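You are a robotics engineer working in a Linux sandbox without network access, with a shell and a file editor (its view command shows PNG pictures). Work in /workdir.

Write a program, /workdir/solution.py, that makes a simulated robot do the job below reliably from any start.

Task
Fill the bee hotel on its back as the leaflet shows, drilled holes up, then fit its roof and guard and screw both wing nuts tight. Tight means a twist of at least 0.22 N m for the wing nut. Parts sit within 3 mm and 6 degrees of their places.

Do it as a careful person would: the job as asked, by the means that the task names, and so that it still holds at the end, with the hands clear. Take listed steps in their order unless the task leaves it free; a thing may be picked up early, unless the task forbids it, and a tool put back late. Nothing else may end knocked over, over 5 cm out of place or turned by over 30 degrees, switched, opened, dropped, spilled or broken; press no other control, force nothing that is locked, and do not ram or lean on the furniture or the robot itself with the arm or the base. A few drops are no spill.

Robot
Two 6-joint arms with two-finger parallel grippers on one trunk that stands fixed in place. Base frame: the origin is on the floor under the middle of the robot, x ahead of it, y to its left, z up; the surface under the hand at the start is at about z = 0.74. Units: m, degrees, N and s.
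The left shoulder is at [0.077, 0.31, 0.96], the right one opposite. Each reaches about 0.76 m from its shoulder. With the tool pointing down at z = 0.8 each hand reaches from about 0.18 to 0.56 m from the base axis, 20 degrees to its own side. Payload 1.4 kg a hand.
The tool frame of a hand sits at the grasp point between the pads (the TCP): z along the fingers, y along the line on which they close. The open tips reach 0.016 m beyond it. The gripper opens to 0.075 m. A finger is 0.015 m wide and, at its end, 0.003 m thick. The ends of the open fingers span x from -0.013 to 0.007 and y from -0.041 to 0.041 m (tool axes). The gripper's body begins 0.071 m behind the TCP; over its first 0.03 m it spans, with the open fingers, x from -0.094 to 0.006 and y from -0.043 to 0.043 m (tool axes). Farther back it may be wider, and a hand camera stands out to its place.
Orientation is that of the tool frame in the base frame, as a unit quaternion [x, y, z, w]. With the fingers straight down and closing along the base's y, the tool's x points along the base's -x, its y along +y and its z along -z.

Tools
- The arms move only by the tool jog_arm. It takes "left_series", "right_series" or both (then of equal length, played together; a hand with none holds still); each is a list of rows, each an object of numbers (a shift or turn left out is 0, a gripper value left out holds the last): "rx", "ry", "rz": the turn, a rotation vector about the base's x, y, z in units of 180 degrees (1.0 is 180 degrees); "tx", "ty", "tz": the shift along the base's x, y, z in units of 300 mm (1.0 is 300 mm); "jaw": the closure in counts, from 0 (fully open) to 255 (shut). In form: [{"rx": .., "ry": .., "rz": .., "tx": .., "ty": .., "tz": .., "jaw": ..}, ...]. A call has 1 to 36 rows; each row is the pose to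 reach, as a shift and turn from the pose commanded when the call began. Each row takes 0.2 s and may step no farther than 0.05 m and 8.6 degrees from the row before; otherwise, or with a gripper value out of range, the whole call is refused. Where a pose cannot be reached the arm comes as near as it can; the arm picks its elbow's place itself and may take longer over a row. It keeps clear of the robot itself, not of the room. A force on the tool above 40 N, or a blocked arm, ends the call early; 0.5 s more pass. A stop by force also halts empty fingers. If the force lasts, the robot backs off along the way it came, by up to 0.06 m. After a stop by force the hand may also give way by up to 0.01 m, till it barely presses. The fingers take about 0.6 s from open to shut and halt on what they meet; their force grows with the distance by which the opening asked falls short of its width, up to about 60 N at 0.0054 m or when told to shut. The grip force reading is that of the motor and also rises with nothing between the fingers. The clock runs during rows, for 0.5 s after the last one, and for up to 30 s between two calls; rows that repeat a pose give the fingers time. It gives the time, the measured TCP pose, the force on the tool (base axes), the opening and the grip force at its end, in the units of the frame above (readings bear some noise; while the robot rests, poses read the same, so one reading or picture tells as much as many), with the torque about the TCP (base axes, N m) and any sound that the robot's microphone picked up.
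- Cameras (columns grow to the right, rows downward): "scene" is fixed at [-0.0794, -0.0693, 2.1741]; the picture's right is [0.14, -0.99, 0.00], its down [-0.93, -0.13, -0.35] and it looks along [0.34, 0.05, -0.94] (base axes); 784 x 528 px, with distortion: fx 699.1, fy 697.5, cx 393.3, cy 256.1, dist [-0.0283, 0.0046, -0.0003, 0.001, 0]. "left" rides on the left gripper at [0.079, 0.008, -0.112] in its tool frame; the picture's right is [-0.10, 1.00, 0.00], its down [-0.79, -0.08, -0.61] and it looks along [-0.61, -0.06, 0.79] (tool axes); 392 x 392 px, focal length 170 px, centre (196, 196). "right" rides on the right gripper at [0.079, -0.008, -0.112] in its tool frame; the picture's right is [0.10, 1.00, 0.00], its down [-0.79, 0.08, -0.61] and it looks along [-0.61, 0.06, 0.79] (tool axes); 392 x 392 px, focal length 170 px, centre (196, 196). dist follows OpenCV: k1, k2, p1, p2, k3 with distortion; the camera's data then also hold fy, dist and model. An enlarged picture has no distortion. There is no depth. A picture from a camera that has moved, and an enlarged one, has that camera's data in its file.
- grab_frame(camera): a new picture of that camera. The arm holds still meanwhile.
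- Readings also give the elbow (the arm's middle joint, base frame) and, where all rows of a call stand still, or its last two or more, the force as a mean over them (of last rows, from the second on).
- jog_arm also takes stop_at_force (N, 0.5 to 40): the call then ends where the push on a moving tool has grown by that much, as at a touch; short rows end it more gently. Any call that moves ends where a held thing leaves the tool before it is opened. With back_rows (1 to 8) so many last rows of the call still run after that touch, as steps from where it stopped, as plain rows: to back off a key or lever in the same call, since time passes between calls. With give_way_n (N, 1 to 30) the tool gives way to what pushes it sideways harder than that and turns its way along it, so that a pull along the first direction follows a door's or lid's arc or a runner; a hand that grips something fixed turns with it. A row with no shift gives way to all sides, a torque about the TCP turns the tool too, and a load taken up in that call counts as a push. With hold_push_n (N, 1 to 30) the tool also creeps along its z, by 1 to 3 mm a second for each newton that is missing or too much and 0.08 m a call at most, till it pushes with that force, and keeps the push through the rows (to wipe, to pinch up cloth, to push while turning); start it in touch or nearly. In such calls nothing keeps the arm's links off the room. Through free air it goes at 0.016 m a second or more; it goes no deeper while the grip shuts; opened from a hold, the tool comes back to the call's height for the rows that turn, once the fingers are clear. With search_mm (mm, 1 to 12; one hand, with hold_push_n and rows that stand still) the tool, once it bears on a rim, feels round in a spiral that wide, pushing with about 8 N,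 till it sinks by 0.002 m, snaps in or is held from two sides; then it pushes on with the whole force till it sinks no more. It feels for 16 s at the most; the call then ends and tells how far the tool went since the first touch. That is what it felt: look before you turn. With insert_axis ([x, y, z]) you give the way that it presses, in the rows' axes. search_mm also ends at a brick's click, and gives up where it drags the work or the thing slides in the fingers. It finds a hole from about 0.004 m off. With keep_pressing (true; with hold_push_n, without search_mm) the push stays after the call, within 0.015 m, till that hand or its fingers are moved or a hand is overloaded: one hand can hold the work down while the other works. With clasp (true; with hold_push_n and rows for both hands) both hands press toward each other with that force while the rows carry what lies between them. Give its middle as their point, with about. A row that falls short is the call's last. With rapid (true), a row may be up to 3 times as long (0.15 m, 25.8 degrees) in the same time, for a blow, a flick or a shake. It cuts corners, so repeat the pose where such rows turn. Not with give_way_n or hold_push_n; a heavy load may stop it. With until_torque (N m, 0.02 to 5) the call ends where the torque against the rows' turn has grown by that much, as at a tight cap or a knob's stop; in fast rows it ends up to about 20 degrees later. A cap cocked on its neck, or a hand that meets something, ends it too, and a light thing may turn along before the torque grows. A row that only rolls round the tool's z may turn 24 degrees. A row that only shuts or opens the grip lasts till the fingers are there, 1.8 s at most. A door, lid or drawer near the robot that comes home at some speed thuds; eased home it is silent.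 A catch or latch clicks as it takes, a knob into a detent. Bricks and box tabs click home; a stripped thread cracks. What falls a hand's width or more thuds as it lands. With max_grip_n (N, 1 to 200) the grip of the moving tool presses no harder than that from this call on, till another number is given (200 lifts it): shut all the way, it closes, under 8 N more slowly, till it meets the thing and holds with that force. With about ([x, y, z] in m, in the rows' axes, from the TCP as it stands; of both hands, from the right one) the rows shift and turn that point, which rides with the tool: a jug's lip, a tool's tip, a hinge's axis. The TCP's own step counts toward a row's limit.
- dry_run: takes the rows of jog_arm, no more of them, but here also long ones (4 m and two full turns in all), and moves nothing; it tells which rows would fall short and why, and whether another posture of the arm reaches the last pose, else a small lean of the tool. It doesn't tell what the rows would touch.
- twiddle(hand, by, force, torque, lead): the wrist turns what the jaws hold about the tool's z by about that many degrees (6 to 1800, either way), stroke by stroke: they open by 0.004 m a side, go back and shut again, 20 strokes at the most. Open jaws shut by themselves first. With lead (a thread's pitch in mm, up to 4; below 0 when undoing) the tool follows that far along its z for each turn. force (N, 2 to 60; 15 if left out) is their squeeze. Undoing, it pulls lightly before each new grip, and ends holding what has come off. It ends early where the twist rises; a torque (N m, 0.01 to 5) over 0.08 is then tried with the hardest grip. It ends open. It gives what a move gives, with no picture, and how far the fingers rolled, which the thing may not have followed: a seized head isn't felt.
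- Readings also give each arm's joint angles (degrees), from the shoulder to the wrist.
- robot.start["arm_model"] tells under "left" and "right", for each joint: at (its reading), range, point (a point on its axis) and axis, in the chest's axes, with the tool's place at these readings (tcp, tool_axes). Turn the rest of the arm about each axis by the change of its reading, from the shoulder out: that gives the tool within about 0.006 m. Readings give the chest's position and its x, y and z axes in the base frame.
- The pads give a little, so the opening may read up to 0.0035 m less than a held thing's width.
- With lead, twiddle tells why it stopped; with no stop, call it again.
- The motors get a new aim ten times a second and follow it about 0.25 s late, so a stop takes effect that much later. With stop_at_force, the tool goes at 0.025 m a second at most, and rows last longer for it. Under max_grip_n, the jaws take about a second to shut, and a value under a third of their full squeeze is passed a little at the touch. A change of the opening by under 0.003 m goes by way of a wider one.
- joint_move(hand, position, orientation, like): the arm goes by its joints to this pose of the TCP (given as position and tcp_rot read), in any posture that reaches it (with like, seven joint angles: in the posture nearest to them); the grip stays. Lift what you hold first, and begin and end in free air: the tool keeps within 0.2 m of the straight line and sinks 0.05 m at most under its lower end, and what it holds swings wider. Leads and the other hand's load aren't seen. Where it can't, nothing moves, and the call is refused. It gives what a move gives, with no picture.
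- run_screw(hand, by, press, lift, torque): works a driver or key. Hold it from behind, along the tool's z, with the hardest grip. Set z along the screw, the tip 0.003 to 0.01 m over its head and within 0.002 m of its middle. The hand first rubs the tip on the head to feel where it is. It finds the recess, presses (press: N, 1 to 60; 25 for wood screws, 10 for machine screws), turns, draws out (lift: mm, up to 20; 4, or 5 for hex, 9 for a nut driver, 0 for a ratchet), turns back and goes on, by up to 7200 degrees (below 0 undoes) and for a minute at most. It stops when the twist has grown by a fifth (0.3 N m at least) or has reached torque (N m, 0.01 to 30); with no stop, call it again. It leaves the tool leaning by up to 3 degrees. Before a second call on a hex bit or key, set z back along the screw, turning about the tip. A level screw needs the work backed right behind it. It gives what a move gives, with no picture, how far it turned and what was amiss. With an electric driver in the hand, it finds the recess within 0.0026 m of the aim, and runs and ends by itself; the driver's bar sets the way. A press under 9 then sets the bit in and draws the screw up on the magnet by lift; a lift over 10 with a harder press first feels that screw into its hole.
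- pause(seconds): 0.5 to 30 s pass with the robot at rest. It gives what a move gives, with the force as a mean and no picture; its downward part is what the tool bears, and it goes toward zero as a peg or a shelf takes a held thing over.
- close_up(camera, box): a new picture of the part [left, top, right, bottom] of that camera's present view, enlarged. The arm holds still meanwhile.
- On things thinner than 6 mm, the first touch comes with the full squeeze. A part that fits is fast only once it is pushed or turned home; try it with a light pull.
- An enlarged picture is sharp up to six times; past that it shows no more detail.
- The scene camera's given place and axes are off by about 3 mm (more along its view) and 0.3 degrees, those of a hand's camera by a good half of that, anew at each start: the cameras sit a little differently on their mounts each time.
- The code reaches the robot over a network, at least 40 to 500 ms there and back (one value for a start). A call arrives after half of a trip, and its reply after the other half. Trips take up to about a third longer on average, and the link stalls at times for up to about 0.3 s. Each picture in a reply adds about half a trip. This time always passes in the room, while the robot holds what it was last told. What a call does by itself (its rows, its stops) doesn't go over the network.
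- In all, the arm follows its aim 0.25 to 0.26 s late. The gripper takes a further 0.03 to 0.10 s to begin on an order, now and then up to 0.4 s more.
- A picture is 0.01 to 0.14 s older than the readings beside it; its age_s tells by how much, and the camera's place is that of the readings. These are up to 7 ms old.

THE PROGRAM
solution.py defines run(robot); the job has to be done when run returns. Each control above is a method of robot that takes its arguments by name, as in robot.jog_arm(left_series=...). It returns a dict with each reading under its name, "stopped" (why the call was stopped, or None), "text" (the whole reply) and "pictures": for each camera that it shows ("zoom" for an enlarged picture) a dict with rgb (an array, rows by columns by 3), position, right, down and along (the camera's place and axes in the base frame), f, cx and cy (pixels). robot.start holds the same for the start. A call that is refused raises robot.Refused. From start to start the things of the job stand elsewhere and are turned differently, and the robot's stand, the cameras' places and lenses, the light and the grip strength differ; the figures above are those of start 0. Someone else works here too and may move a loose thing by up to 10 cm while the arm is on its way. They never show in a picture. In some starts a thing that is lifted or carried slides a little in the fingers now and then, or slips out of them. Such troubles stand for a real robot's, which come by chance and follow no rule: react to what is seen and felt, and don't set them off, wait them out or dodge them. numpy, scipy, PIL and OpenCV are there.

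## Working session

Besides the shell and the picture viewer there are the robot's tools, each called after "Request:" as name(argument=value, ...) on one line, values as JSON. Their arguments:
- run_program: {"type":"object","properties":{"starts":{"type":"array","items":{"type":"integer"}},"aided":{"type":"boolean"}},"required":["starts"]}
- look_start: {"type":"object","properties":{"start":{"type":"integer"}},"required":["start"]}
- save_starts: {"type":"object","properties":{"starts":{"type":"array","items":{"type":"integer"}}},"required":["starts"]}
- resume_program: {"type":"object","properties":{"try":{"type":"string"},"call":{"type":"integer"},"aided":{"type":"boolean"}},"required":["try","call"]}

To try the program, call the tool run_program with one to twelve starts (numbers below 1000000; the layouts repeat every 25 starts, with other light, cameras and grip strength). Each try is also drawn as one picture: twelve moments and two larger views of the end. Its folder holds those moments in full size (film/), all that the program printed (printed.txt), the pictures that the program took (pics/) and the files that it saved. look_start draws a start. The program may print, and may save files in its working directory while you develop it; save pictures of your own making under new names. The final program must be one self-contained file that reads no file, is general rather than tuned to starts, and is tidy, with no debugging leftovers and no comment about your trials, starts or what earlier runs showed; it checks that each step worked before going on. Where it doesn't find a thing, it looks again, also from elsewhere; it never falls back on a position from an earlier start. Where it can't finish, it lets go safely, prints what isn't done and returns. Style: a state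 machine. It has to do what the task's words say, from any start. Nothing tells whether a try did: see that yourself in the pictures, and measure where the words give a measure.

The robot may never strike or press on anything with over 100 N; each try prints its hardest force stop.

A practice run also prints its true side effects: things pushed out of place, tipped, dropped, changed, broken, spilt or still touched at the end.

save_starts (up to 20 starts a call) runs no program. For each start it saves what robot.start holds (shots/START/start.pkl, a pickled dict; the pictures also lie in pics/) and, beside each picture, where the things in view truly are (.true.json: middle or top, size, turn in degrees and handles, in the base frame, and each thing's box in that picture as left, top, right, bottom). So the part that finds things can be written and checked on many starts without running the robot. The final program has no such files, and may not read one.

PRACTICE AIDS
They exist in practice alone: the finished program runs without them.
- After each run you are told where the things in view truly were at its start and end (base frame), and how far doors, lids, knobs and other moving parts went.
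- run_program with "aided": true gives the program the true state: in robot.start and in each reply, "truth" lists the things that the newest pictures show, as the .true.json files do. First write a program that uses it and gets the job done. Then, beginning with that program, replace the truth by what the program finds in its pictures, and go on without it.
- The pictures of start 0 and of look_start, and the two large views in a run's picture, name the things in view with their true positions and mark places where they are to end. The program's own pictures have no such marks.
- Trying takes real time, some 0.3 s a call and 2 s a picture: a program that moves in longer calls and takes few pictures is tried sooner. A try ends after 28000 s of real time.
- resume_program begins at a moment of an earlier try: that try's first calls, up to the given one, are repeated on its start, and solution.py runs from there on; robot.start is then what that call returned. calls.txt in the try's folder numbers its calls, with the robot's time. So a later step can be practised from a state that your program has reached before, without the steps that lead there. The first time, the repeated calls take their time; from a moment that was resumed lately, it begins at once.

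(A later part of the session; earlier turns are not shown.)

```bash
cd /workdir; cat src/job.py
```

```text
from handle import *
import enum

MOST_SETBACKS, MOST_SURVEYS, MOST_MOVES = 12, 4, 16
CENTRED = 0.0028


class State(enum.Enum):
    START = enum.auto()
    CALIBRATE = enum.auto()
    SURVEY = enum.auto()
    CHOOSE = enum.auto()
    INSPECT = enum.auto()
    PICK = enum.auto()
    CARRY = enum.auto()
    VERIFY = enum.auto()
    SCREW = enum.auto()
    SEARCH = enum.auto()
    RECOVER = enum.auto()
    FINISH = enum.auto()
    END = enum.auto()


class Job:
    """The state machine. Each state is a method of its name that does one step and gives the next state."""

    def __init__(self, robot):
        self.robot, self.world = robot, World()
        self.crew = Crew(robot, self.world)
        self.scout = Scout(self.crew)
        self.handler = Handler(self.crew, self.scout)
        self.planner = Planner(self.world, self.crew.arms)
        self.places, self.tries = list(PLACES), collections.Counter()
        self.state, self.resume = State.START, None
        self.thing = self.transfer = self.release = self.sites = self.lost = None

    def run(self):
        while self.state is not State.END:
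            try:
                self.state = getattr(self, self.state.name.lower())()
            except (Setback, self.robot.Refused) as trouble:
                self.state = self.setback(trouble)

    def spent(self, what, most):
        """Count one more try of this sort for the part that is due; True once there were too many."""
        self.tries[what] += 1
        return self.tries[what] > most

    def setback(self, trouble):
        print(f"{self.state.name.lower()}: {trouble}")
        if self.state is State.FINISH:
            return State.END
        if self.state is not State.RECOVER:
            self.resume = self.state
        arm = self.crew.active
        if isinstance(trouble, Slip):
            body, arm.load, place = arm.held()[0], None, self.places[0]
            if self.thing.kind is place.kind and norm(self.world.offset(body, place)[:2]) < 0.01:
                self.world.fit(self.thing, place.T)
            else:
                self.lose(body)
        elif self.state is State.PICK:
            self.planner.shun(self.transfer.T)
        elif self.state is State.CARRY and self.release is not None:
            self.planner.shun(self.release.T @ inv(arm.load.T) if arm.load else arm.T)
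        return State.FINISH if self.spent("setbacks", MOST_SETBACKS) else State.RECOVER

    def lose(self, body):
        """The thing in work is not where it was taken to be; `body` is where it was last."""
        self.lost = Body(body.shape, shifted(body.T, (TABLE + 0.02 - body.middle[2]) * Z))
        if self.thing.kind is CASE:
            self.world.put(self.thing, levelled(body.T, TABLE))
        else:
            self.world.forget(self.thing)
        return State.SEARCH

    def wanted(self):
        return collections.Counter(place.kind for place in self.places)

    def fitted(self):
        """The state that follows when the part that is due is in its place."""
        return State.SCREW if self.thing.kind is NUT else State.VERIFY

    def advance(self):
        self.thing = None
        self.places.pop(0)
        self.tries.clear()
        return State.CHOOSE if self.places else State.FINISH

    def start(self):
        for arm in self.crew.arms:
            try:
                arm.jump(arm.station(*PARK))
            except self.robot.Refused:
                self.crew.go(arm, arm.station(*PARK))
        return State.CALIBRATE

    def calibrate(self):
        self.scout.calibrate()
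        return State.SURVEY

    def survey(self):
        if self.spent("surveys", MOST_SURVEYS):
            return State.FINISH
        self.planner.covered = None
        self.scout.survey(self.wanted())
        return State.CHOOSE

    def search(self):
        if self.thing.kind is CASE:
            self.scout.search_hotel(self.crew.nearest(self.lost.middle))
        else:
            self.scout.search(self.lost, self.wanted())
        self.lost = None
        return State.SURVEY if self.world.missing(self.wanted())[self.thing.kind] else State.CHOOSE

    def plan(self, things):
        """The next transfer toward the part that is due: of the case, of that part, or of something in the way."""
        case, self.sites = self.world.one(CASE), self.planner.better_sites()
        transfer = self.sites and self.planner.best([case], sites=self.sites)
        self.world.reserve(transfer.release.T if transfer else case.T)
        if transfer is None:
            self.sites, place = None, self.places[0]
            things = things or self.planner.vacancy(place)[1][:1] or self.world.loose(place.kind)
            transfer = self.planner.best(things, place if all(thing.kind is place.kind for thing in things) else None)
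        for _ in range(3):
            if transfer is not None and transfer.blockers:
                transfer = self.planner.best(transfer.blockers[:1])
        return transfer if transfer is not None and not transfer.blockers else None

    def choose(self):
        if self.spent("moves", MOST_MOVES):
            return State.FINISH
        world, place = self.world, self.places[0]
        self.thing = world.occupant(place)
        if self.thing is not None:
            world.fit(self.thing, place.T)
            return self.fitted()
        large = [kind for kind in (ROOF, GUARD) if world.missing(self.wanted())[kind]]
        self.transfer = None if large else self.plan(None)
        if self.transfer is None:
            case = world.one(CASE)
            beside = [(*thing.middle, 0.05) for thing in world.loose(place.kind)
                      if 0.08 < norm(case.local(thing.middle)[:2]) < 0.16]
            if beside and self.tries["surveys"] and not self.spent("refuges", 1):
                self.planner.covered = np.array(beside)
                return State.CHOOSE
            return State.SURVEY
        self.thing = self.transfer.thing
        return State.INSPECT

    def inspect(self):
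        if self.thing.kind is CASE:
            self.scout.search_hotel(self.transfer.arm)
        elif not self.scout.inspect(self.transfer.arm, self.thing):
            return self.lose(self.thing)
        self.transfer = self.plan([self.thing] if self.thing.kind is self.places[0].kind else None)
        return State.PICK if self.transfer is not None and self.transfer.thing is self.thing else State.CHOOSE

    def pick(self):
        if not self.handler.approach(self.transfer):
            self.planner.shun(self.transfer.T)
            return State.CHOOSE
        self.handler.grasp(self.transfer)
        return State.CARRY

    def carry(self):
        arm, self.release = self.crew.active, None
        if self.spent("carries", 2 * MOST_MOVES):
            return State.FINISH
        due = self.thing.kind is self.places[0].kind and self.sites is None
        options = self.planner.options(arm, self.thing, self.places[0] if due else None, self.sites)
        release = self.planner.release(arm, self.thing, inv(arm.load.T), arm.load.width, options)
        if release.T is None:
            raise Setback(f"there is no place for the {self.thing.kind.name}")
        self.release = release
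        if release.place is not None:
            return self.fitted() if self.handler.insert(arm, release) else State.CARRY
        if not self.handler.set_down(arm, release):
            return State.CARRY
        return State.SURVEY if self.thing.kind is CASE and self.planner.covered is not None else State.CHOOSE

    def verify(self):
        """See that the part is right down in its place. A nut has been felt to be tight, which counts for more."""
        part = self.thing
        seen = self.scout.check_seat(self.crew.active, part, SEATED)
        if seen is None:
            return self.advance() if part.kind is NUT else self.lose(part)
        if seen.middle[2] - part.middle[2] <= SEATED:
            offset = self.world.offset(seen, self.places[0])[:2]
            if part.kind is LOG and norm(offset) > CENTRED and not self.spent("centrings", 3):
                self.handler.centre(part, offset)
                return State.VERIFY
            return self.advance()
        print(f"The {part.kind.name} does not seem right down.")
        if part.kind is NUT:
            return self.advance() if self.spent("tightenings", 1) else State.SCREW
        part.T, part.seat = seen.T, None
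        return State.CHOOSE

    def screw(self):
        return State.VERIFY if self.handler.screw(self.thing) else self.lose(self.thing)

    def recover(self):
        """Free the hand and draw it up, then take up the work again."""
        arm = self.crew.active
        if arm is not None:
            if arm.load is None:
                arm.open(min(arm.gap + RELEASE_GAP, FULL_GAP))
            else:
                arm.shut(arm.load.thing.kind.squeeze)
            up = rise(arm, arm.q, arm.outline(), UNSEEN_TOP + 0.02)
            arm.play(arm.timed([arm.command(q) for q in up], 0.25))
            if arm.load is not None:
                return State.CARRY
        if self.lost is not None:
            return State.SEARCH
        if self.thing is not None and self.thing.seat is not None:
            return self.fitted()
        return self.resume if self.resume in (State.START, State.CALIBRATE, State.SURVEY) else State.CHOOSE

    def finish(self):
        """Report what is left to do, put down what is still in the hand, and clear the table of the arms."""
        left = ", ".join(f"{count} x {kind.name}" for kind, count in self.wanted().items())
        print(f"Not done: {left}." if left else "The bee hotel is filled, and its roof, guard and nuts are on.")
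        arm = self.crew.active
        if arm is not None and arm.load is not None:
            thing = arm.load.thing
            options = self.planner.options(arm, thing, None, self.sites)
            release = self.planner.release(arm, thing, inv(arm.load.T), arm.load.width, options)
            if release.T is None or not self.handler.set_down(arm, release):
                arm.glide(arm.T, shifted(arm.T, (TABLE - arm.held()[0].corners[:, 2].min()) * Z), 0.03)
                self.handler.let_go(arm, min(arm.gap + RELEASE_GAP, FULL_GAP), HOVER)
        elif arm is not None:
            arm.open(min(arm.gap + RELEASE_GAP, FULL_GAP))
        self.crew.park()
        return State.END


def run(robot):
    Job(robot).run()
```

```bash
cd /workdir; cat src/arm.py src/kin.py
```

```text
from kin import *
from plan import *
import contextlib

FRICTION_BAND, BACKLASH = vec(0.27, 0.4, 0.3, 0.3, 0.25, 0.22), 0.12
ROW_SHIFT, ROW_TURN, ROW_TIME, MOST_ROWS = 0.047, math.radians(8.2), 0.2, 36
STIFFNESS = np.radians([80, 80, 80, 10, 10, 5])
SHAKES = np.outer([1.2, -1, 0.8, -0.65, 0.5, -0.4, 0.3, -0.2, 0, 0, 0, 0], [0.6, 1, -1, 1, 0.7, 0.7])
FULL_GAP, HEAVY = 0.075, 1.0
NO_PUSH = np.zeros(6)


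class Setback(Exception):
    """A step did not work."""


class Slip(Setback):
    """What the hand held has left it."""


class Load:
    """A thing in the hand: its pose in the tool frame as gripped and as last seen, its width, and the weight borne."""

    def __init__(self, thing, T, width):
        self.thing, self.gripped, self.T, self.width, self.weight = thing, T, T, width, thing.kind.weight
        self.misfits = 0


def wrist_play(q):
    """The hand's weight takes up the play of the fourth joint."""
    return np.multiply.outer(0.27 * np.tanh((179 - q[..., 1:4].sum(-1)) / 7), np.eye(6)[3])


def row_cost(A, B):
    """How many rows of the greatest length lie between two poses."""
    d = difference(B, A)
    return max(norm(d[:3]) / ROW_SHIFT, norm(d[3:]) / ROW_TURN, 1e-6)


def joint_steps(corners):
    """The joint angles at every few degrees along a way."""
    steps = [np.array(corners[0], float)]
    for a, b in zip(corners, corners[1:]):
        steps += list(np.linspace(a, b, int(np.abs(b - a).max() / 3) + 2)[1:])
    return steps


class Arm:
    """One arm: its readings, its calibration, its moves and its camera."""

    def __init__(self, robot, side):
        self.robot, self.side = robot, side
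        self.offsets, self.shift, self.mount = np.zeros(6), np.zeros(3), np.zeros(6)
        self.q = self.wood = self.load = None
        self.sag, self.stops, self.synced = np.zeros(6), 0, 0
        self.read(robot.start)
        self.aim = self.q.copy()
        self.lens = robot.start["pictures"][side]
        self.camera = inv(forward(side, self.q)) @ camera_pose(self.lens)

    def follow(self, motors):
        """Take over new motor angles; the first link trails its motor by the backlash."""
        first = motors[0] if self.q is None else np.clip(self.q[0], motors[0] - BACKLASH, motors[0] + BACKLASH)
        self.q = vec(first, *motors[1:])

    def read(self, reply):
        side = self.side
        q = np.array(reply[side + "_joint angles"], float)[[0, 1, 3, 4, 5, 6]]
        scale = np.repeat([1 / 0.0002, 1 / 0.001], 3)
        miss = difference(pose(quat_matrix(reply[side + "_tcp_rot"]), reply[side + "_position"]), forward(side, q))
        J = jacobian(side, q) * scale[:, None]
        self.follow(q + np.degrees(np.linalg.solve(J.T @ J + np.eye(6) / 0.0007 ** 2, J.T @ (miss * scale))))
        self.gap = reply[side + "_finger_gap"]
        self.reply = reply

    @property
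    def T(self):
        """Where the tool truly is."""
        return self.tool(self.q)

    @property
    def body(self):
        return Body(hand_shape(round(self.gap * 1000)), self.T)

    def tool(self, q):
        return shifted(forward(self.side, q + self.offsets + wrist_play(q + self.offsets)), self.shift)

    def joints(self, T):
        """The joint readings at which the tool is truly at T."""
        q = inverse(self.side, shifted(T, -self.shift))
        return q - wrist_play(q) - self.offsets

    def look(self, point=None, size=None):
        """A new picture: the whole view, or an enlarged one that spans `size` metres around the point."""
        if point is None:
            return self.view(self.robot.grab_frame(camera=self.side)["pictures"][self.side])
        local = apply(inv(self.T @ nudged(self.camera, self.mount)), point)
        scale, width = self.lens["f"] / max(local[2], 0.02), len(self.lens["rgb"])
        half = np.clip(scale * size / 2, width / 12, width / 2)
        u, v = np.clip(scale * local[:2] + (self.lens["cx"], self.lens["cy"]), half, width - half)
        return self.crop([u - half, v - half, u + half, v + half])

    def crop(self, box):
        return self.view(self.robot.close_up(camera=self.side, box=[float(b) for b in box])["pictures"]["zoom"])

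    def view(self, data):
        motors = inverse(self.side, camera_pose(data) @ inv(self.camera))
        if np.isfinite(motors).all():
            self.follow(motors)
        view = View(data, self.T @ nudged(self.camera, self.mount), self.body, self.wood)
        self.wood = view.wood
        return view

    def spheres(self, gap=None):
        return hand_spheres(round(1000 * (self.gap if gap is None else gap)), -MIRROR[self.side])

    def outline(self, gap=None):
        """Balls that fill the hand and its load, in the tool frame."""
        load = [placed(self.load.T, self.load.thing.shape.spheres)] if self.load else []
        return np.vstack([self.spheres(gap), *load])

    def held(self):
        return [Body(self.load.thing.shape, self.T @ self.load.T)] if self.load else []

    def station(self, radius, azimuth, lean, height):
        """Joint angles that put the camera at this distance from the shoulder's axis, `azimuth` to the outer side."""
        R = tool_axes(-MIRROR[self.side] * azimuth, lean)
        eye = ARM_BASE[self.side] * (1, 1, 0) + turn(Z, -MIRROR[self.side] * azimuth) @ vec(radius, 0, height)
        q = self.joints(pose(R, eye - R @ self.camera[:3, 3]))
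        if not q[2] > STRETCHED + 2:
            return self.station(radius - 0.01, azimuth, lean, height)
        return np.clip(q, JOINT_LOW + 1, JOINT_HIGH - 1)

    def command(self, q, push=NO_PUSH, bearing=0.0):
        """What to ask of the soft joints so that they rest at q and exert the push (force, torque).

        They carry the load, or let it press on its support with `bearing` newtons."""
        if self.load is not None:
            lever = forward(self.side, q)[:3, :3] @ apply(self.load.T, self.load.thing.shape.middle)
            push = push + (self.load.weight - bearing) * np.append(Z, cross(lever, Z))
        return q + self.sag + (jacobian(self.side, q).T @ push / STIFFNESS if push.any() else 0)

    def play(self, path, gap=None, **options):
        """Command these joint angles row by row; False if the twist asked for ended the move."""
        if not np.isfinite(path).all():
            raise Setback("the way is out of reach")
        corners, path = [self.aim] + list(np.clip(path, JOINT_LOW, JOINT_HIGH)), []
        for a, b in zip(corners, corners[1:]):
            rows = row_cost(forward(self.side, a), forward(self.side, b)) / (2.9 if options.get("rapid") else 1.02)
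            path += list(np.linspace(a, b, int(rows) + 2)[1:])
        for first in range(0, len(path), MOST_ROWS):
            part, start = path[first:first + MOST_ROWS], forward(self.side, self.aim)
            steps = [difference(forward(self.side, q), start) / np.repeat([0.3, math.pi], 3) for q in part]
            rows = [dict(zip(("tx", "ty", "tz", "rx", "ry", "rz"), map(float, step))) for step in steps]
            if gap is not None:
                rows = [dict(row, jaw=int(np.clip(round(255 * (1 - gap / FULL_GAP)), 0, 255))) for row in rows]
            self.read(self.robot.jog_arm(**{self.side + "_series": rows}, **options))
            stop = self.reply["stopped"] or next((key for key in self.reply if "out of reach" in key), None)
            self.aim = self.q.copy() if stop else part[-1]
            self.stops += bool(stop)
            if stop and "until_torque" in options and "torque grew" in stop:
                return False
            self.check_load(stop)
            if stop:
                raise Setback(stop)
        return True

    def check_load(self, doubt):
        if self.load is not None and doubt:
            self.read(self.robot.pause(seconds=1.5))
        if self.load is not None and self.gap < self.load.width - 0.006:
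            raise Slip(f"the {self.load.thing.kind.name} left the fingers")

    def jump(self, q):
        """Go by the joints; afterwards the commanded pose is known exactly."""
        T, like = forward(self.side, q), np.insert(q, 2, 0).tolist()
        self.read(self.robot.joint_move(hand=self.side, position=T[:3, 3].tolist(),
                                        orientation=matrix_quat(T[:3, :3]).tolist(), like=like))
        self.aim = np.array(q)

    def sync(self, stops):
        """A stop of either arm leaves the commanded pose in doubt, so after new ones it is set afresh."""
        if stops > self.synced:
            with contextlib.suppress(self.robot.Refused):
                self.jump(self.command(self.q))
                self.synced = stops

    def timed(self, corners, speed=1.0):
        """Rows from the present command through these joint angles that start and end gently."""
        fine = joint_steps([self.aim] + list(corners))
        poses = [forward(self.side, q) for q in fine]
        cost = np.cumsum([0] + [row_cost(a, b) for a, b in zip(poses, poses[1:])]) / speed
        count = 1
        while True:
            pace = np.minimum(np.minimum(np.arange(count) + 1, count - np.arange(count)) / 3, 1)
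            if pace.sum() >= cost[-1]:
                break
            count += 1
        marks = np.cumsum(pace) / pace.sum() * cost[-1]
        return list(np.stack([np.interp(marks, cost, joint) for joint in np.transpose(fine)], 1))

    def travel(self, corners, rest=0, gap=None):
        """Swing through these joint angles, and wait for `rest` rows at the last."""
        aims = [self.command(q) for q in corners]
        aims[-1] += FRICTION_BAND * np.sign(aims[-1] - ([self.aim] + aims)[-2])
        heavy = self.load is not None and self.load.weight > HEAVY
        self.play(self.timed(aims, 0.5 if heavy else 1.0) + aims[-1:] * rest, gap)

    def settle(self, T, tolerance, tries=2):
        """Bring the tool to T: a fading shake works the joints out of their friction, and what remains is learnt."""
        q = self.joints(T)
        for _ in range(tries):
            aim = self.command(q)
            self.play(self.timed([aim]) + list(aim + SHAKES))
            miss = norm((self.T - T)[:3, 3])
            self.sag = np.clip(self.sag + (q - self.q) * (0.9 if miss > 0.003 else 0.5), -2.5, 2.5)
            if miss < tolerance:
                break

    def glide(self, A, B, speed, rest=True):
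        """Move the tool straight from A to B, leading it by the joints' friction; at rest the lead is dropped."""
        d = difference(B, A)
        count = max(2, math.ceil(max(norm(d[:3]), 0.15 * norm(d[3:])) / speed / ROW_TIME))
        line = self.joints(np.array([between(A, B, s) for s in np.linspace(0, 1, count + 1)]))
        if not np.isfinite(line).all():
            raise Setback("the way is out of reach")
        lead = FRICTION_BAND * np.clip((line[-1] - line[0]) / 0.4, -1, 1)
        path = [self.command(q) + lead for q in line[1:]]
        self.play(path + path[-1:] * 2 + ([path[-1] - lead] if rest else []))

    def led(self, poses, bearing=0.0):
        """Rows through these tool poses that lead each joint by its friction."""
        line = self.joints(np.array(poses))
        return [self.command(q, bearing=bearing) + FRICTION_BAND * np.clip((q - last) / 0.2, -1, 1)
                for last, q in zip(line, line[1:])]

    def wiggle(self, T, bearing, radius, swings, rounds):
        """Let the load bear down, and swing it out from T and back while going round, rocking about the vertical."""
        def aside(s):
            way = vec(math.cos(rounds * s), math.sin(rounds * s), 0, 0, 0, 3 * math.sin(15 * s))
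            return nudged(T, radius * math.sin(swings * s) * way)

        self.play(self.led([aside(s) for s in np.linspace(0, math.pi, MOST_ROWS + 1)], bearing))

    def push(self, force, twist=0.0):
        """Press down and twist clockwise from where the tool is, without forcing it sideways."""
        aim = self.command(self.q, vec(0, 0, -force, 0, 0, -twist))
        self.play(self.timed([aim], 0.3) + [aim] * 2)

    def take(self, load):
        self.load = load
        if load.weight > HEAVY:
            self.push(0)

    def open(self, gap):
        """Open the fingers; if they meet something on the way, ease them back so that they don't cling to it."""
        self.load, before = None, self.gap
        self.play([self.aim], gap)
        if self.gap < gap - 0.0015:
            self.play([self.aim], max(self.gap - 0.002, (before + self.gap) / 2))

    def shut(self, force):
        self.play([self.aim], 0.0, max_grip_n=force)
from geom import *

ARM_BASE = {"left": vec(0.06, 0.3, 0.96), "right": vec(0.06, -0.3, 0.96)}
MIRROR = {"left": -1.0, "right": 1.0}
JOINT_LOW = vec(-148, -88, 2, -88, 2, -118)
JOINT_HIGH = vec(173, 118, 175, 88, 178, 118)
JOINT_HOME = vec(0, 0, 90, 90, 90, 0)
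JOINT_POINTS = np.array([[0, 0, 0], [0.02, 0, 0], [0.02, 0, 0.264], [0.265, 0, 0.324], [0.265, 0, 0.25],
                         [0.265, 0, 0.2147]])
TCP_HOME = vec(0.221, 0, 0.0837)
UPPER_ARM, FOREARM, FOREARM_BEND = 0.264, math.hypot(0.245, 0.06), math.atan2(0.06, 0.245)
STRETCHED = 22.0


def chain(side, q):
    """Tool pose, joint points and joint axes at the joint angles q (degrees)."""
    m = MIRROR[side]
    axes = np.array([[0, 0, m], [0, 1, 0], [0, 1, 0], [0, 1, 0], [-m, 0, 0], [0, 0, -m]], float)
    R, t = np.eye(3), ARM_BASE[side].copy()
    P, A = np.zeros((6, 3)), np.zeros((6, 3))
    for j in range(6):
        P[j], A[j] = R @ JOINT_POINTS[j] + t, R @ axes[j]
        R = R @ rot(axes[j] * math.radians(q[j] - JOINT_HOME[j]))
        t = P[j] - R @ JOINT_POINTS[j]
    return pose(R @ DOWN, R @ TCP_HOME + t), P, A


def forward(side, q):
    return chain(side, q)[0]


def jacobian(side, q):
    """Tool shift (m) and turn (rad) per radian of each joint."""
    T, P, A = chain(side, q)
    return np.vstack([np.cross(A, T[:3, 3] - P).T, A.T])


def inverse(side, T):
    """Joint angles for one or many tool poses, with the elbow up; NaN where a pose is too far."""
    m = MIRROR[side]
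    x, z = T[..., :3, 0], T[..., :3, 2]
    w = T[..., :3, 3] - 0.044 * x - 0.1663 * z - ARM_BASE[side]
    a = np.arctan2(w[..., 1], w[..., 0])
    ca, sa = np.cos(a), np.sin(a)
    z_out, z_side = z[..., 0] * ca + z[..., 1] * sa, z[..., 1] * ca - z[..., 0] * sa
    lean = np.arctan2(z_out, -z[..., 2])
    r = np.hypot(w[..., 0], w[..., 1]) - 0.074 * np.sin(lean) - 0.02
    h = w[..., 2] + 0.074 * np.cos(lean)
    c = (r * r + h * h - UPPER_ARM ** 2 - FOREARM ** 2) / (2 * UPPER_ARM * FOREARM)
    bend = np.arccos(np.where(np.abs(c) < 1, c, np.nan))
    shoulder = np.arctan2(r, h) - np.arctan2(FOREARM * np.sin(bend), UPPER_ARM + FOREARM * c)
    elbow = bend + FOREARM_BEND
    ahead = np.stack([ca * np.cos(lean), sa * np.cos(lean), np.sin(lean)], -1)
    roll = np.arctan2((ahead * T[..., :3, 1]).sum(-1), -(ahead * x).sum(-1))
    return np.degrees(np.stack([m * a, shoulder, elbow, math.pi - lean - shoulder - elbow,
                                math.pi / 2 - m * np.arcsin(np.clip(z_side, -1, 1)), m * roll], -1))


def joint_margin(q):
    """Degrees left to the nearest joint limit or to the stretched elbow."""
    margin = np.minimum(np.minimum(q - JOINT_LOW, JOINT_HIGH - q).min(-1), (q[..., 2] - STRETCHED) / 2)
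    return np.nan_to_num(margin, nan=-90.0)
```

```bash
cd /workdir; cat src/find.py src/fit.py
```

```text
from plan import *

FIELD = (vec(0.17, -0.74), vec(0.87, 0.74))
LEVEL_STEP = TRAY - TABLE
VIEW_SLACK = 0.0015


class Thing(Body):
    """One of the things on the table, where it was last seen. A fitted part has its seat in the case's frame."""

    def __init__(self, kind, T, quality=1.0):
        super().__init__(kind.shape, T)
        self.kind, self.quality, self.seat = kind, quality, None

    @property
    def support(self):
        """The height at which a piece of the hotel rests."""
        return TABLE if self.seat is None else TABLE + self.seat[2, 3]

    @property
    def tilted(self):
        return self.T[2, 2] < math.cos(math.radians(2.5))


@functools.lru_cache(None)
def outline(kind, posture):
    """What shows from above at a posture's level, from the middle: its sides (points and directions) and its faces."""
    R, _, level = kind.postures[posture]
    T = kind.resting(R, 0, 0, 0)
    eye = apply(inv(T), 50 * Z)
    points, tangents = kind.shape.edges(eye)
    keep = (kind.shape.entry(eye, points, -0.0003) >= 1) & (np.abs(tangents @ R[2]) < 0.5)
    points, tangents = apply(T, points[keep]), tangents[keep] @ R.T
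    keep = np.abs(points[:, 2] - level) < 0.0095
    points, angles = points[keep], np.degrees(np.arctan2(tangents[keep, 1], tangents[keep, 0]))
    lengthwise = np.abs(wrap(angles, 180)) < 45
    sides = [lengthwise, ~lengthwise]
    if kind.shape.radius < 0.05:
        sides = [side & (way * points[:, 1 - k] > 0) for k, side in enumerate(sides) for way in (-1, 1)]
    steps = np.linspace(-kind.shape.radius, kind.shape.radius, 45)
    grid = np.stack([*(a.ravel() for a in np.meshgrid(steps, steps)), np.full(len(steps) ** 2, max(level - 0.004, 0.001))], 1)
    grid = grid[(Body(kind.shape, T).distance(grid) < 0) & (np.linalg.norm(grid[:, None] - points, axis=2).min(1) < 0.02)]
    return [(some(points[side], 80), some(angles[side], 80)) for side in sides if side.any()], some(grid, 40)


def best_views(views, body, others, count):
    """The sharpest pictures of a body, each from a place of its own."""
    probes = apply(body.T, some(body.shape.points, 20))
    ranked = []
    for view in views:
        sight = body.middle - view.eye
        uv = view.project(probes)
        inside = ((uv > 0) & (uv < view.size)).all(1).mean()
        if inside > 0.2:
            ranked.append((inside ** 3 * math.sqrt(view.f) * -sight[2] / norm(sight) ** 3, view))
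    ranked = sorted(ranked, key=lambda entry: -entry[0])[:4 * count]
    ranked = sorted(((worth * view.shows(probes, others).mean() ** 2, view) for worth, view in ranked), key=lambda entry: -entry[0])
    chosen = []
    for worth, view in ranked:
        if worth > 0.2 / count * ranked[0][0] and all(norm(view.eye - other.eye) > 0.02 for other in chosen):
            chosen.append(view)
    return chosen[:count]


def overlap(a, b, depth=0.003):
    """Whether two bodies take the same room."""
    apart = norm(a.middle - b.middle)
    if apart > a.shape.radius + b.shape.radius:
        return False
    if a.shape is b.shape and apart < 1.5 * a.shape.half.min():
        return True
    return any(other.distance(np.vstack([apply(one.T, one.shape.points), one.middle])).min() < -depth
               for one, other in ((a, b), (b, a)))


def leanings(kind, T):
    """Poses near T in which a filling is propped up on something."""
    body = Body(kind.shape, T)
    if kind in DRILLED:
        top = vec(*body.middle[:2], body.corners[:, 2].max())
        return [turned(T, turn(turn(Z, way) @ X, 13), top) for way in range(0, 360, 60)]
    if kind in PIPES and abs(T[2, 2]) < 0.5:
        return [kind.resting(turn(cross(T[:3, 2], Z), pitch) @ T[:3, :3], *body.middle[:2], TABLE)
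                for pitch in (-42, -22, 22, 42)]
    return []


def has_room(thing, others):
    return not any(overlap(thing, other) for other in others if other.kind not in GROUND)


def tint_seen(views, thing, others):
    """How far the thing's surface shows the tint of its kind; glints count little."""
    shares = []
    for view in views:
        points = apply(thing.T, visible_edges(view, thing, others)[0])
        if len(points) > 4:
            u, v = np.clip(view.project(thing.middle + 0.75 * (points - thing.middle)), 0, view.size - 1).astype(int).T
            weights = np.where(view.tone[v, u].min(1) > 0.76, 0.3, 1.0)
            shares.append(np.average(tint_share(view.tone[v, u], thing.kind.tint), weights=weights))
    return (np.mean(shares) + max(shares)) / 2 if shares else 0.0


class Finder:
    """Finds things in a set of pictures: outlines laid on plans suggest places, edge fits confirm them."""

    def __init__(self, views, low=FIELD[0], high=FIELD[1], cell=0.0015):
        self.views, self.low, self.high, self.cell, self.plans = views, low, high, cell, {}

    def plan(self, z):
        step = round((z - TABLE - 0.002) / LEVEL_STEP)
        if step not in self.plans:
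            self.plans[step] = Plan(self.views, TABLE + 0.002 + step * LEVEL_STEP, self.low, self.high, self.cell)
        return self.plans[step]

    def open_ground(self, plan, kind, support, known):
        """1 where the thing's middle may be when it rests at this height, else 0."""
        ground = np.ones(plan.x.shape, np.float32)
        inside = -ground
        for case in (thing for thing in known if thing.kind is CASE and support > TRAY):
            plan.blank(ground, case)
            return 1 - ground
        for thing in known:
            if thing.kind is CASE and kind is BENCH:
                ground[plan.y < thing.middle[1] + CASE.shape.half[1]] = 0
            if thing.kind not in GROUND:
                plan.blank(ground, thing)
                continue
            x, y = (np.float32(a * plan.x[:, :1] + c) + np.float32(b * plan.y[:1]) for a, b, _, c in inv(thing.T)[:2])
            inside = np.maximum(inside, np.minimum(TRAY_HALF[0] - np.abs(x), TRAY_HALF[1] - np.abs(y)))
            if thing.kind is BENCH:
                front, left = {LEAFLET: (0.2, 0.1), BOARD: (TABLE_FRONT + 0.17, -0.45)}.get(kind, (TABLE_FRONT, TABLE_LEFT))
                ground[(x < front - 0.005) | (y > left - 0.02) | (y < TABLE_RIGHT + 0.02)] = 0
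        return ground * (inside > -0.6 * kind.shape.radius if support == TRAY else inside < 0.3 * kind.shape.radius)

    def suggestions(self, kind, known, count, supports=(TABLE, TRAY)):
        """For each posture the poses at which the outline is met best, on all its sides."""
        found = []
        for posture, (R, yaws, level) in enumerate(kind.postures):
            sides, faces = outline(kind, posture)
            here = []
            for support in supports if kind.shape.radius < 0.15 else (TABLE,):
                plan = self.plan(support + level)
                along = functools.lru_cache(None)(plan.along)
                tint = None if kind.tint is None else plan.tinted(kind.tint)
                best, which = np.full(plan.x.shape, -1, np.float32), np.zeros(plan.x.shape, np.float32)
                for yaw in yaws:
                    spin = turn(Z, yaw).T
                    scores = [plan.mean_over([along(round((a + yaw) / 12) * 12 % 180) for a in angles], points @ spin)
                              for points, angles in sides]
                    score = (sum(scores) / len(scores) + functools.reduce(np.minimum, scores)) / 2
                    if tint is not None:
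                        score += 0.5 * plan.mean_over([tint] * len(faces), faces @ spin)
                    which[score > best] = yaw
                    best = np.maximum(best, score)
                best *= self.open_ground(plan, kind, support, known)
                here += [(score, kind.resting(turn(Z, which[at]) @ R, *plan.place(at)[:2], support))
                         for score, at in peaks(best, max(0.008, 0.07 * kind.shape.radius) / self.cell, count) if score > 0]
            found += sorted(here, key=lambda entry: -entry[0])[:count]
        return found

    def confirm(self, kind, T, known, thorough=False):
        """The thing as the sharpest pictures show it near this pose: flat on what is under it, or else tilted.

        Being thorough means trying a nut at every turn, and a filling leaning every way."""
        guess = Body(kind.shape, T)
        solid = [thing for thing in known if thing.kind not in GROUND]
        fixed = kind in (BENCH, BOARD, LEAFLET)
        views = best_views(self.views, guess, solid, 8 if fixed else 4)
        if not views:
            return Thing(kind, T, 0.0)
        reach = min(0.008, 0.2 * kind.shape.radius)
        top = vec(*guess.middle[:2], guess.corners[:, 2].max())

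        def fitted(start, up, tilt):
            prior = spread(0.008, up, tilt, 8, pivot=top - T[:3, 3])
            fit = fit_edges(views, kind.shape, start, prior, reach, solid, slack=VIEW_SLACK)
            return fit_edges(views, kind.shape, start, prior, reach, solid, fit.T, VIEW_SLACK) if fit.quality > 0.4 else fit

        spins = range(0, 180 if T[2, 2] > 0.9 else 360, 20) if thorough and kind is NUT else [0]
        best = max((fitted(turned(T, turn(Z, spin), top), 0.0007, 0.3) for spin in spins), key=lambda fit: fit.quality)
        if not fixed and best.quality > 0.3 - 0.1 * thorough and len(views) > 1:
            starts = [best.T] + (leanings(kind, best.T) if thorough else [])
            tilted = max((fitted(start, 0.004, 6) for start in starts), key=lambda fit: fit.quality)
            if tilted.quality > best.quality + 0.06:
                best = tilted
        thing = Thing(kind, best.T, best.quality * min(1.0, best.seen / 0.5) - 0.12 * (len(views) == 1))
        if kind.tint is not None and kind.shape.radius < 0.05:
            thing.quality += 0.6 * (min(tint_seen(views, thing, solid), 0.8) - 0.7)
        return thing

    def sole(self, kind, known, count=5):
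        """The best match for a large thing of which there is just one."""
        found = [(score, self.confirm(kind, T, known)) for score, T in self.suggestions(kind, known, count)]
        return max(found, key=lambda entry: entry[0] + entry[1].quality, default=(0, None))[1]

    def again(self, thing, known, hotel=()):
        """The best match for a thing that was seen near here before. A piece of the hotel takes the others along."""
        def confirmed(T, thorough):
            riders = [Thing(part.kind, T @ inv(thing.T) @ part.T) for part in hotel if part is not thing]
            return self.confirm(thing.kind, T, known + riders, thorough)

        found = [confirmed(thing.T, False)]
        if found[0].quality < 0.72:
            for _, T in self.suggestions(thing.kind, known, 3, (thing.support,) if hotel else (TABLE, TRAY)):
                reversed_ = hotel and T[:3, 0] @ thing.T[:3, 0] < 0
                found.append(confirmed(T @ pose(turn(Z, 180)) if reversed_ else T, True))
        return max(found, key=lambda match: match.quality)

    def small(self, wanted, known, supports=(TABLE, TRAY)):
        """Up to the wanted number of each kind. Clear matches come first and then hide the doubtful ones."""
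        found = []
        for least, more in ((0.74, 3), (0.64, 6), (0.54, 10))[:3 if TABLE in supports else 2]:
            candidates = []
            for kind, count in wanted.items():
                missing = count - sum(thing.kind is kind for thing in found)
                tried = []
                suggested = self.suggestions(kind, known + found, 2 * missing + more, supports) if missing else ()
                for _, T in sorted(suggested, key=lambda entry: -entry[0]):
                    guess = Body(kind.shape, T)
                    if not any(norm((guess.middle - other.middle)[:2]) < 0.005 and T[2, 2] == other.T[2, 2]
                               and abs(T[2, 3] - other.T[2, 3]) < 0.012 for other in tried):
                        tried.append(guess)
                        candidates.append(self.confirm(kind, T, known + found, more > 3 and len(tried) <= missing + 3))
            for thing in sorted(candidates, key=lambda thing: -thing.quality):
                if (thing.quality > max(least, 0.68 * (thing.kind in DIVIDERS)) and sum(other.kind is thing.kind for other in found) < wanted[thing.kind]
                        and has_room(thing, known + found)):
                    found.append(thing)
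        return found

    def specks(self, known):
        """Places on the table where something shows besides the known things, the plainest first."""
        plan = Plan(self.views, TRAY + 0.002, self.low, self.high, self.cell, [thing for thing in known if thing.kind not in GROUND])
        ground = np.maximum(*(self.open_ground(plan, NUT, support, known) for support in (TABLE, TRAY)))
        return [plan.place(at) + 0.007 * Z for score, at in peaks(plan.detail() * ground, 0.04 / self.cell, 40) if score > 0.35]
from cam import *

EDGE_SHARING = 4


def spread(across, up, tilt, spin, axes=np.eye(3), pivot=np.zeros(3)):
    """How well a pose is known beforehand, as an information matrix.

    The figures are metres and degrees along the given axes, and hold for the point at `pivot` from its origin."""
    sigma = np.concatenate([np.broadcast_to(across, 2), [up], np.radians([*np.broadcast_to(tilt, 2), spin])])
    frame = np.kron(np.eye(2), axes)
    frame[3:, :3] = np.cross(pivot, axes.T).T
    return frame @ np.diag(sigma ** -2.0) @ frame.T


class Fit(Body):
    """A shape laid on its edges in pictures: `quality` is the share of them that were met, `seen` the share in view."""

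    def __init__(self, shape, T, quality=0.0, seen=0.0, information=None):
        super().__init__(shape, T)
        self.quality, self.seen, self.information = quality, seen, information


def visible_edges(view, body, others):
    """The body's edge points and directions that the picture can show, and their share of all that face the eye."""
    eye = body.local(view.eye)
    points, tangents = body.shape.edges(eye)
    facing = body.shape.entry(eye, points, -0.0003) >= 1
    sight = (points - eye) / np.linalg.norm(points - eye, axis=1)[:, None]
    facing &= np.abs((sight * tangents).sum(1)) < 0.97
    points, tangents = points[facing], tangents[facing]
    world = apply(body.T, points)
    shown = view.shows(world, others)
    return points[shown], tangents[shown], float(shown.mean())


def edge_peaks(view, uv, normals, reach):
    """Along each normal: the offsets of the sharp edges within reach, and how much each one counts."""
    steps = np.arange(-reach - 3, reach + 3.01, 0.5, dtype=np.float32)
    along = np.stack([normals[:, 1], -normals[:, 0]], 1)
    grid = (uv[:, None] + normals[:, None] * steps[None, :, None]).astype(np.float32)
    slopes = []
    for k in (-1.3, 1.3):
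        line = cv2.remap(view.tone, grid + (k * along[:, None]).astype(np.float32), None, cv2.INTER_LINEAR,
                         borderMode=cv2.BORDER_REPLICATE)
        slopes.append(line[:, 2:] - line[:, :-2])
    slope = np.sqrt(np.maximum((slopes[0] * slopes[1]).sum(2), 0))
    before, here, after = slope[:, 3:-5], slope[:, 4:-4], slope[:, 5:-3]
    sharp = np.maximum(here - 0.6 * np.minimum(slope[:, :-8], slope[:, 8:]), 0) * ((here >= after) & (here > before))
    offsets = steps[5:-5] + 0.25 * np.clip((before - after) / np.minimum(before - 2 * here + after, -1e-9), -1, 1)
    best = np.argsort(-sharp, axis=1)[:, :4]
    sharp = np.take_along_axis(sharp, best, 1)
    return np.take_along_axis(offsets, best, 1), sharp ** 2 / (sharp ** 2 + 0.014 ** 2) * (1 + np.minimum(sharp, 0.1) * 3)


def fit_edges(views, shape, guess, prior, reach, others=(), start=None, slack=0.0):
    """Move the shape from its guessed pose, by up to about `reach` metres, onto the edges in the pictures.

    `slack` is the distance, or for each picture one, by which it may be off to the side."""
    T, asides = guess if start is None else start, np.zeros(2 * len(views))
    belief = np.eye(6 + len(asides))
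    belief[:6, :6] = prior
    for stage in (1.0, 0.5, 0.0):
        rows, offsets, weights, widths, seen = [], [], [], [], 0.0
        for k, (view, loose) in enumerate(zip(views, np.broadcast_to(slack, len(views)))):
            points, tangents, share = visible_edges(view, Body(shape, T), others)
            seen = max(seen, share)
            if len(points) < 4:
                continue
            world = apply(T, points)
            uv, normals, pull = view.across(world, tangents @ T[:3, :3].T)
            scale = np.median(np.linalg.norm(pull, axis=1))
            finest = math.hypot(0.75, 0.25 * loose * scale)
            pixels = float(np.clip(stage * reach * scale, 3 * finest, 24))
            found = edge_peaks(view, uv + loose * scale * asides[2 * k:2 * k + 2], normals, round(pixels))
            own = np.zeros((len(uv), len(asides)))
            own[:, 2 * k:2 * k + 2] = loose * scale * normals
            rows.append(np.hstack([pull, np.cross(world - T[:3, 3], pull), own]))
            offsets.append(found[0])
            weights.append(found[1])
            widths.append(np.tile([pixels, finest], (len(uv), 1)))
        if not rows:
            return Fit(shape, T)
        rows, offsets, weights, widths = (np.concatenate(a) for a in (rows, offsets, weights, widths))
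        step, back = np.zeros(len(belief)), np.append(difference(guess, T), -asides)
        for narrow in (0.6, 0.45, 0.3, 0.22, 0.15):
            sigma = np.maximum(widths[:, 0] * narrow, widths[:, 1])
            votes = weights * np.exp(-0.5 * ((offsets - (rows @ step)[:, None]) / sigma[:, None]) ** 2)
            total = votes.sum(1)
            trust = total / (total + 0.25) / sigma ** 2 / EDGE_SHARING
            information = rows.T @ (rows * trust[:, None])
            target = (votes * offsets).sum(1) / (total + 1e-9)
            step = np.linalg.solve(information + belief, rows.T @ (trust * target) + belief @ back)
        T, asides = nudged(T, step[:6]), asides + step[6:]
    return Fit(shape, T, float(np.minimum(votes.max(1), 1).mean()), seen, information[:6, :6])


def sweep(view, body, others, reach):
    """The body's pose after the level shift, within reach, that lays its edges best on the picture's."""
    points, tangents, _ = visible_edges(view, body, others)
    if len(points) < 8:
        return body.T
    world = apply(body.T, points)
    uv, normals, pull = view.across(world, tangents @ body.T[:3, :3].T)
    step = max(reach / 12, 1.2 / np.median(np.linalg.norm(pull, axis=1)))
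    steps = np.arange(-int(reach / step), int(reach / step) + 1) * step
    shifts = np.array([(x, y, 0) for x in steps for y in steps])
    grid = view.project(world + shifts[:, None]).astype(np.float32)
    soft = cv2.GaussianBlur(view.tone, (0, 0), 0.5 * step * np.median(np.linalg.norm(pull, axis=1)))
    dx, dy = (cv2.remap(cv2.Sobel(soft, cv2.CV_32F, *order, scale=0.25), grid, None, cv2.INTER_LINEAR)
              for order in ((1, 0), (0, 1)))
    across = ((dx * normals[:, :1] + dy * normals[:, 1:]) ** 2).sum(2)
    total = (dx * dx + dy * dy).sum(2)
    score = ((2 * across - total) / (total + 0.03 ** 2)).mean(1) - 0.03 * (shifts ** 2).sum(1) / reach ** 2
    return shifted(body.T, shifts[np.argmax(score)])
```

```bash
cd /workdir/exp; cat replay.py sub.py sv.py vw.py t70.py t74.py t75.py
```

```text
from devrun import *
import devrun
from ana import sheet
np.set_printoptions(precision=1,suppress=True,linewidth=200)
class Replay:
    class Refused(Exception): pass
    def __init__(s,name,n):
        f=open('/workdir/runs/%s/calls.pkl'%name,'rb'); s.C=[]
        while True:
            try: s.C.append(pickle.load(f))
            except Exception: break
        s.start=s.C[0][2]; s.C=[c for c in s.C if c[0]!='note']; s.base=min(int(x[:4]) for x in os.listdir('/workdir/runs/%s/st'%name)); s.n=n
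    def __getattr__(s,name):
        def call(**kw):
            c=s.C[s.n-s.base]; s.n+=1
            assert c[0]==name,(name,c[0],s.n); return c[2]
        return call
def state(name,n):
    G.robot=Replay(name,n); G.job=load_state(name,n); upgrade(G.job); G.log=sys.stdout; G.pics=False; return G.job
def seek(j,n):
    """bring the arms' readings to just before call n (1-based)"""
    R=G.robot
    for k in range(R.n,n-1):
        c=R.C[k-R.base]
        if 'left_position' in c[2]:
            for a in j.crew.arms:
                if c[0]!='jog_arm' or a.side+'_series' in c[1]: lg,G.log=G.log,None; a.read(c[2]); G.log=lg
    R.n=n-1
def sub(f,*pairs):
    f='/workdir/'+f; s=open(f).read()
    for a,b in zip(pairs[::2],pairs[1::2]):
        assert s.count(a)>=1,(f,a)
        s=s.replace(a,b)
    open(f,'w').write(s)
from replay import *
import copy
def dataset(name):
    """(job, views) of the first survey of a recorded run"""
    f='/workdir/v/sv_%s.pkl'%name
    if not os.path.exists(f):
        n=min(int(l.split()[1]) for l in open('/workdir/runs/%s/log.txt'%name) if l.startswith('SURVEY'))
        j=state(name,n); views=[]; R=G.robot; G.log=None
        for c in R.C[n:]:
            if c[0]=='close_up':
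                a=next(a for a in j.crew.arms if a.side==c[1]['camera']); views.append(a.view(c[2]['pictures']['zoom']))
                if len(views)==(66 if int(name[:3])>=31 else 60): break
            elif 'left_position' in c[2]:
                for a in j.crew.arms:
                    if a.side+'_series' in c[1]: a.read(c[2])
        for a in j.crew.arms: a.lens=dict(a.lens)
        Pk(open(f,'wb')).dump((j,views))
    G.robot=G.robot or type('R',(),{'n':0})(); G.log=sys.stdout; G.pics=False
    G.job,views=Up(open(f,'rb')).load(); return G.job,views
def detect(j,views):
    world=j.world; finder=Finder(views); j.scout.find_hotel(finder)
    for kind in (BENCH,LEAFLET,BOARD): world.things.append(finder.sole(kind,world.known()))
    j.scout.add(finder,j.wanted()); return finder
if __name__=='__main__':
    for s in sys.argv[1:]:
        j,v=dataset(s); print(s,len(v))
def crops(views,body,size=0.07,count=4,bodies=(),px=240):
    out=[]
    for v in best_views(views,body,[],count):
        u=v.project(body.middle); h=v.f*size/2/v.depth(body.middle); k=px/(2*h)
        M=np.array([[k,0,px/2-k*u[0]],[0,k,px/2-k*u[1]]]); im=cv2.warpAffine(v.rgb,M,(px,px),flags=cv2.INTER_CUBIC)
        for b in bodies:
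            for p in v.project(apply(b.T,visible_edges(v,b,[])[0])): cv2.circle(im,(int((k*p[0]+M[0,2])*16),int((k*p[1]+M[1,2])*16)),14,(255,0,0),-1,cv2.LINE_AA,4)
        out.append(im[...,::-1])
    while len(out)<count: out.append(np.zeros((px,px,3),np.uint8))
    return np.hstack(out)
from sv import *
def views_at(name,nums):
    """the job at the last state before the first call, and the views of these calls"""
    st=sorted(int(x[:4]) for x in os.listdir('/workdir/runs/%s/st'%name)); n=max(s for s in st if s<min(nums))
    j=state(name,n); G.log=None; R=G.robot; out=[]
    for k in range(n,max(nums)):
        c=R.C[k-R.base]
        if c[0] in('close_up','grab_frame'):
            a=next(a for a in j.crew.arms if a.side==c[1]['camera']); p=c[2]['pictures']; v=a.view(p.get('zoom') or p[a.side])
            if k+1 in nums: out.append(v)
        elif 'left_position' in c[2]:
            for a in j.crew.arms:
                if c[0]!='jog_arm' or a.side+'_series' in c[1]: a.read(c[2])
    G.log=sys.stdout; return j,out
def show(views,b,size=0.06,px=200):
    out=[]
    for v in views:
        u=v.project(b.middle); h=v.f*size/2/v.depth(b.middle); k=px/(2*h)
        M=np.array([[k,0,px/2-k*u[0]],[0,k,px/2-k*u[1]]]); im=cv2.warpAffine(v.rgb,M,(px,px),flags=cv2.INTER_CUBIC)
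        for p in v.project(apply(b.T,visible_edges(v,b,[])[0])): cv2.circle(im,(int((k*p[0]+M[0,2])*16),int((k*p[1]+M[1,2])*16)),14,(0,255,255),-1,cv2.LINE_AA,4)
        out.append(im[...,::-1])
    return out
def grid(rows):
    w=max(len(r) for r in rows); cv2.imwrite('/workdir/v/a.png',np.vstack([np.hstack(r+[0*r[0]]*(w-len(r))) for r in rows]))
from sv import *
import time
def cands(name,kind=ROOF,count=8):
    j,views=dataset(name); G.log=None
    world=j.world; finder=Finder(views); j.scout.find_hotel(finder)
    for k in (BENCH,LEAFLET,BOARD): world.things.append(finder.sole(k,world.known()))
    g=finder.sole(GUARD,world.known(),8); print(name,'guard',g.middle*1000,round(g.quality,2))
    if kind is ROOF: world.things.append(g)
    for score,T in finder.suggestions(kind,world.known(),count):
        t=finder.confirm(kind,T,world.known())
        print('  score %.2f'%score,Body(kind.shape,T).middle*1000,'yaw %.0f'%heading(T[:,0]),'-> q %.2f'%t.quality,t.middle*1000,'yaw %.0f tilt %.1f'%(heading(t.T[:,0]),np.degrees(np.arccos(t.T[2,2]))),'tint %.2f'%tint_seen(best_views(views,t,[],4),t,[x for x in world.known() if x.kind not in GROUND]))
    return j,views,finder
if __name__=='__main__':
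    for n in sys.argv[1:]: cands(n)
from vw import *
from scipy.spatial.transform import Rotation
import time
def glob_fit(views,mid,n=300):
    Rs=Rotation.random(n,random_state=1).as_matrix(); fits=[]
    for R in Rs:
        T=pose(R,mid-R@NUT.shape.middle); pr=spread(0.006,0.005,25,25,pivot=mid-T[:3,3])
        fits.append(fit_edges(views,NUT.shape,T,pr,0.005,slack=0.001))
    fits.sort(key=lambda f:-f.quality); out=[]
    for f in fits[:15]:
        for _ in range(3): f=fit_edges(views,NUT.shape,f.T,spread(0.006,0.005,25,25,pivot=f.middle-f.T[:3,3]),0.003,slack=0.001)
        out.append(f)
    return sorted(out,key=lambda f:-f.quality)
def desc(f): 
    R=f.T[:3,:3]; return 'q%.2f mid %s axis heading %.0f tilt %.0f  roll(x elev) %.0f  y elev %.0f low %.1f'%(f.quality,f.middle*1000,heading(R[:,2]),np.degrees(np.arccos(R[2,2])),np.degrees(np.arcsin(R[2,0])),np.degrees(np.arcsin(R[2,1])),1000*(f.corners[:,2].min()-TABLE))
if __name__=='__main__':
    rows=[]
    for name,nums,mid in (('034_start129',[854,856,860,862,864],(0.543,-0.104,0.751)),('034_start160',[897,899,902],(0.284,-0.346,0.747)),('034_start160',[1190,1192,1195,1197,1199],(0.407,-0.479,0.747))):
        j,vs=views_at(name,nums); t=time.time(); fs=glob_fit(vs,vec(*mid)); print(name,len(vs),'%.0fs'%(time.time()-t))
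        for f in fs[:4]: print('   ',desc(f))
        rows.append(show(vs,fs[0]))
    for name,mid in (('034_start129',(0.445,-0.424,0.749)),('034_start129',(0.545,-0.104,0.751)),('034_start65',(0.447,-0.576,0.748)),('031_start15',(0.447,-0.576,0.748)),('032_start107',(0.236,-0.395,0.748))):
        j,views=dataset(name); vs=best_views(views,Body(NUT.shape,pose(p=vec(*mid)-0.01*Z)),[],4); fs=glob_fit(vs,vec(*mid)); print(name,len(vs))
        for f in fs[:3]: print('   ',desc(f))
        rows.append(show(vs,fs[0]))
    grid(rows)
from vw import *
j=state('034_start136',435); arm=j.crew.arms[0]; cane=j.world.loose(CANE)[0]; print(cane.middle*1000,cane.T[:3,2], norm((cane.middle-ARM_BASE['left'])[:2]))
for lean in (60,65,68,70,72,75,80):
  for roll in (0,-14,14,-28,28):
    R=turn(X,roll)@tool_axes(0,lean); best=None
    for r in np.arange(0.68,0.8,0.001):
        T=pose(turn(Z,-6)@R,ARM_BASE['left']*(1,1,0)+turn(Z,-6)@vec(r,0,0.794)-turn(Z,-6)@R[:,2]*0.012)
        q=arm.joints(T)
        if joint_margin(q)>2.5: best=(r,q,lowest(T,arm.spheres(0.04))-TABLE)
    print(lean,roll,'r %.3f'%best[0],best[1],'clear %.1f'%(1000*best[2]))
```

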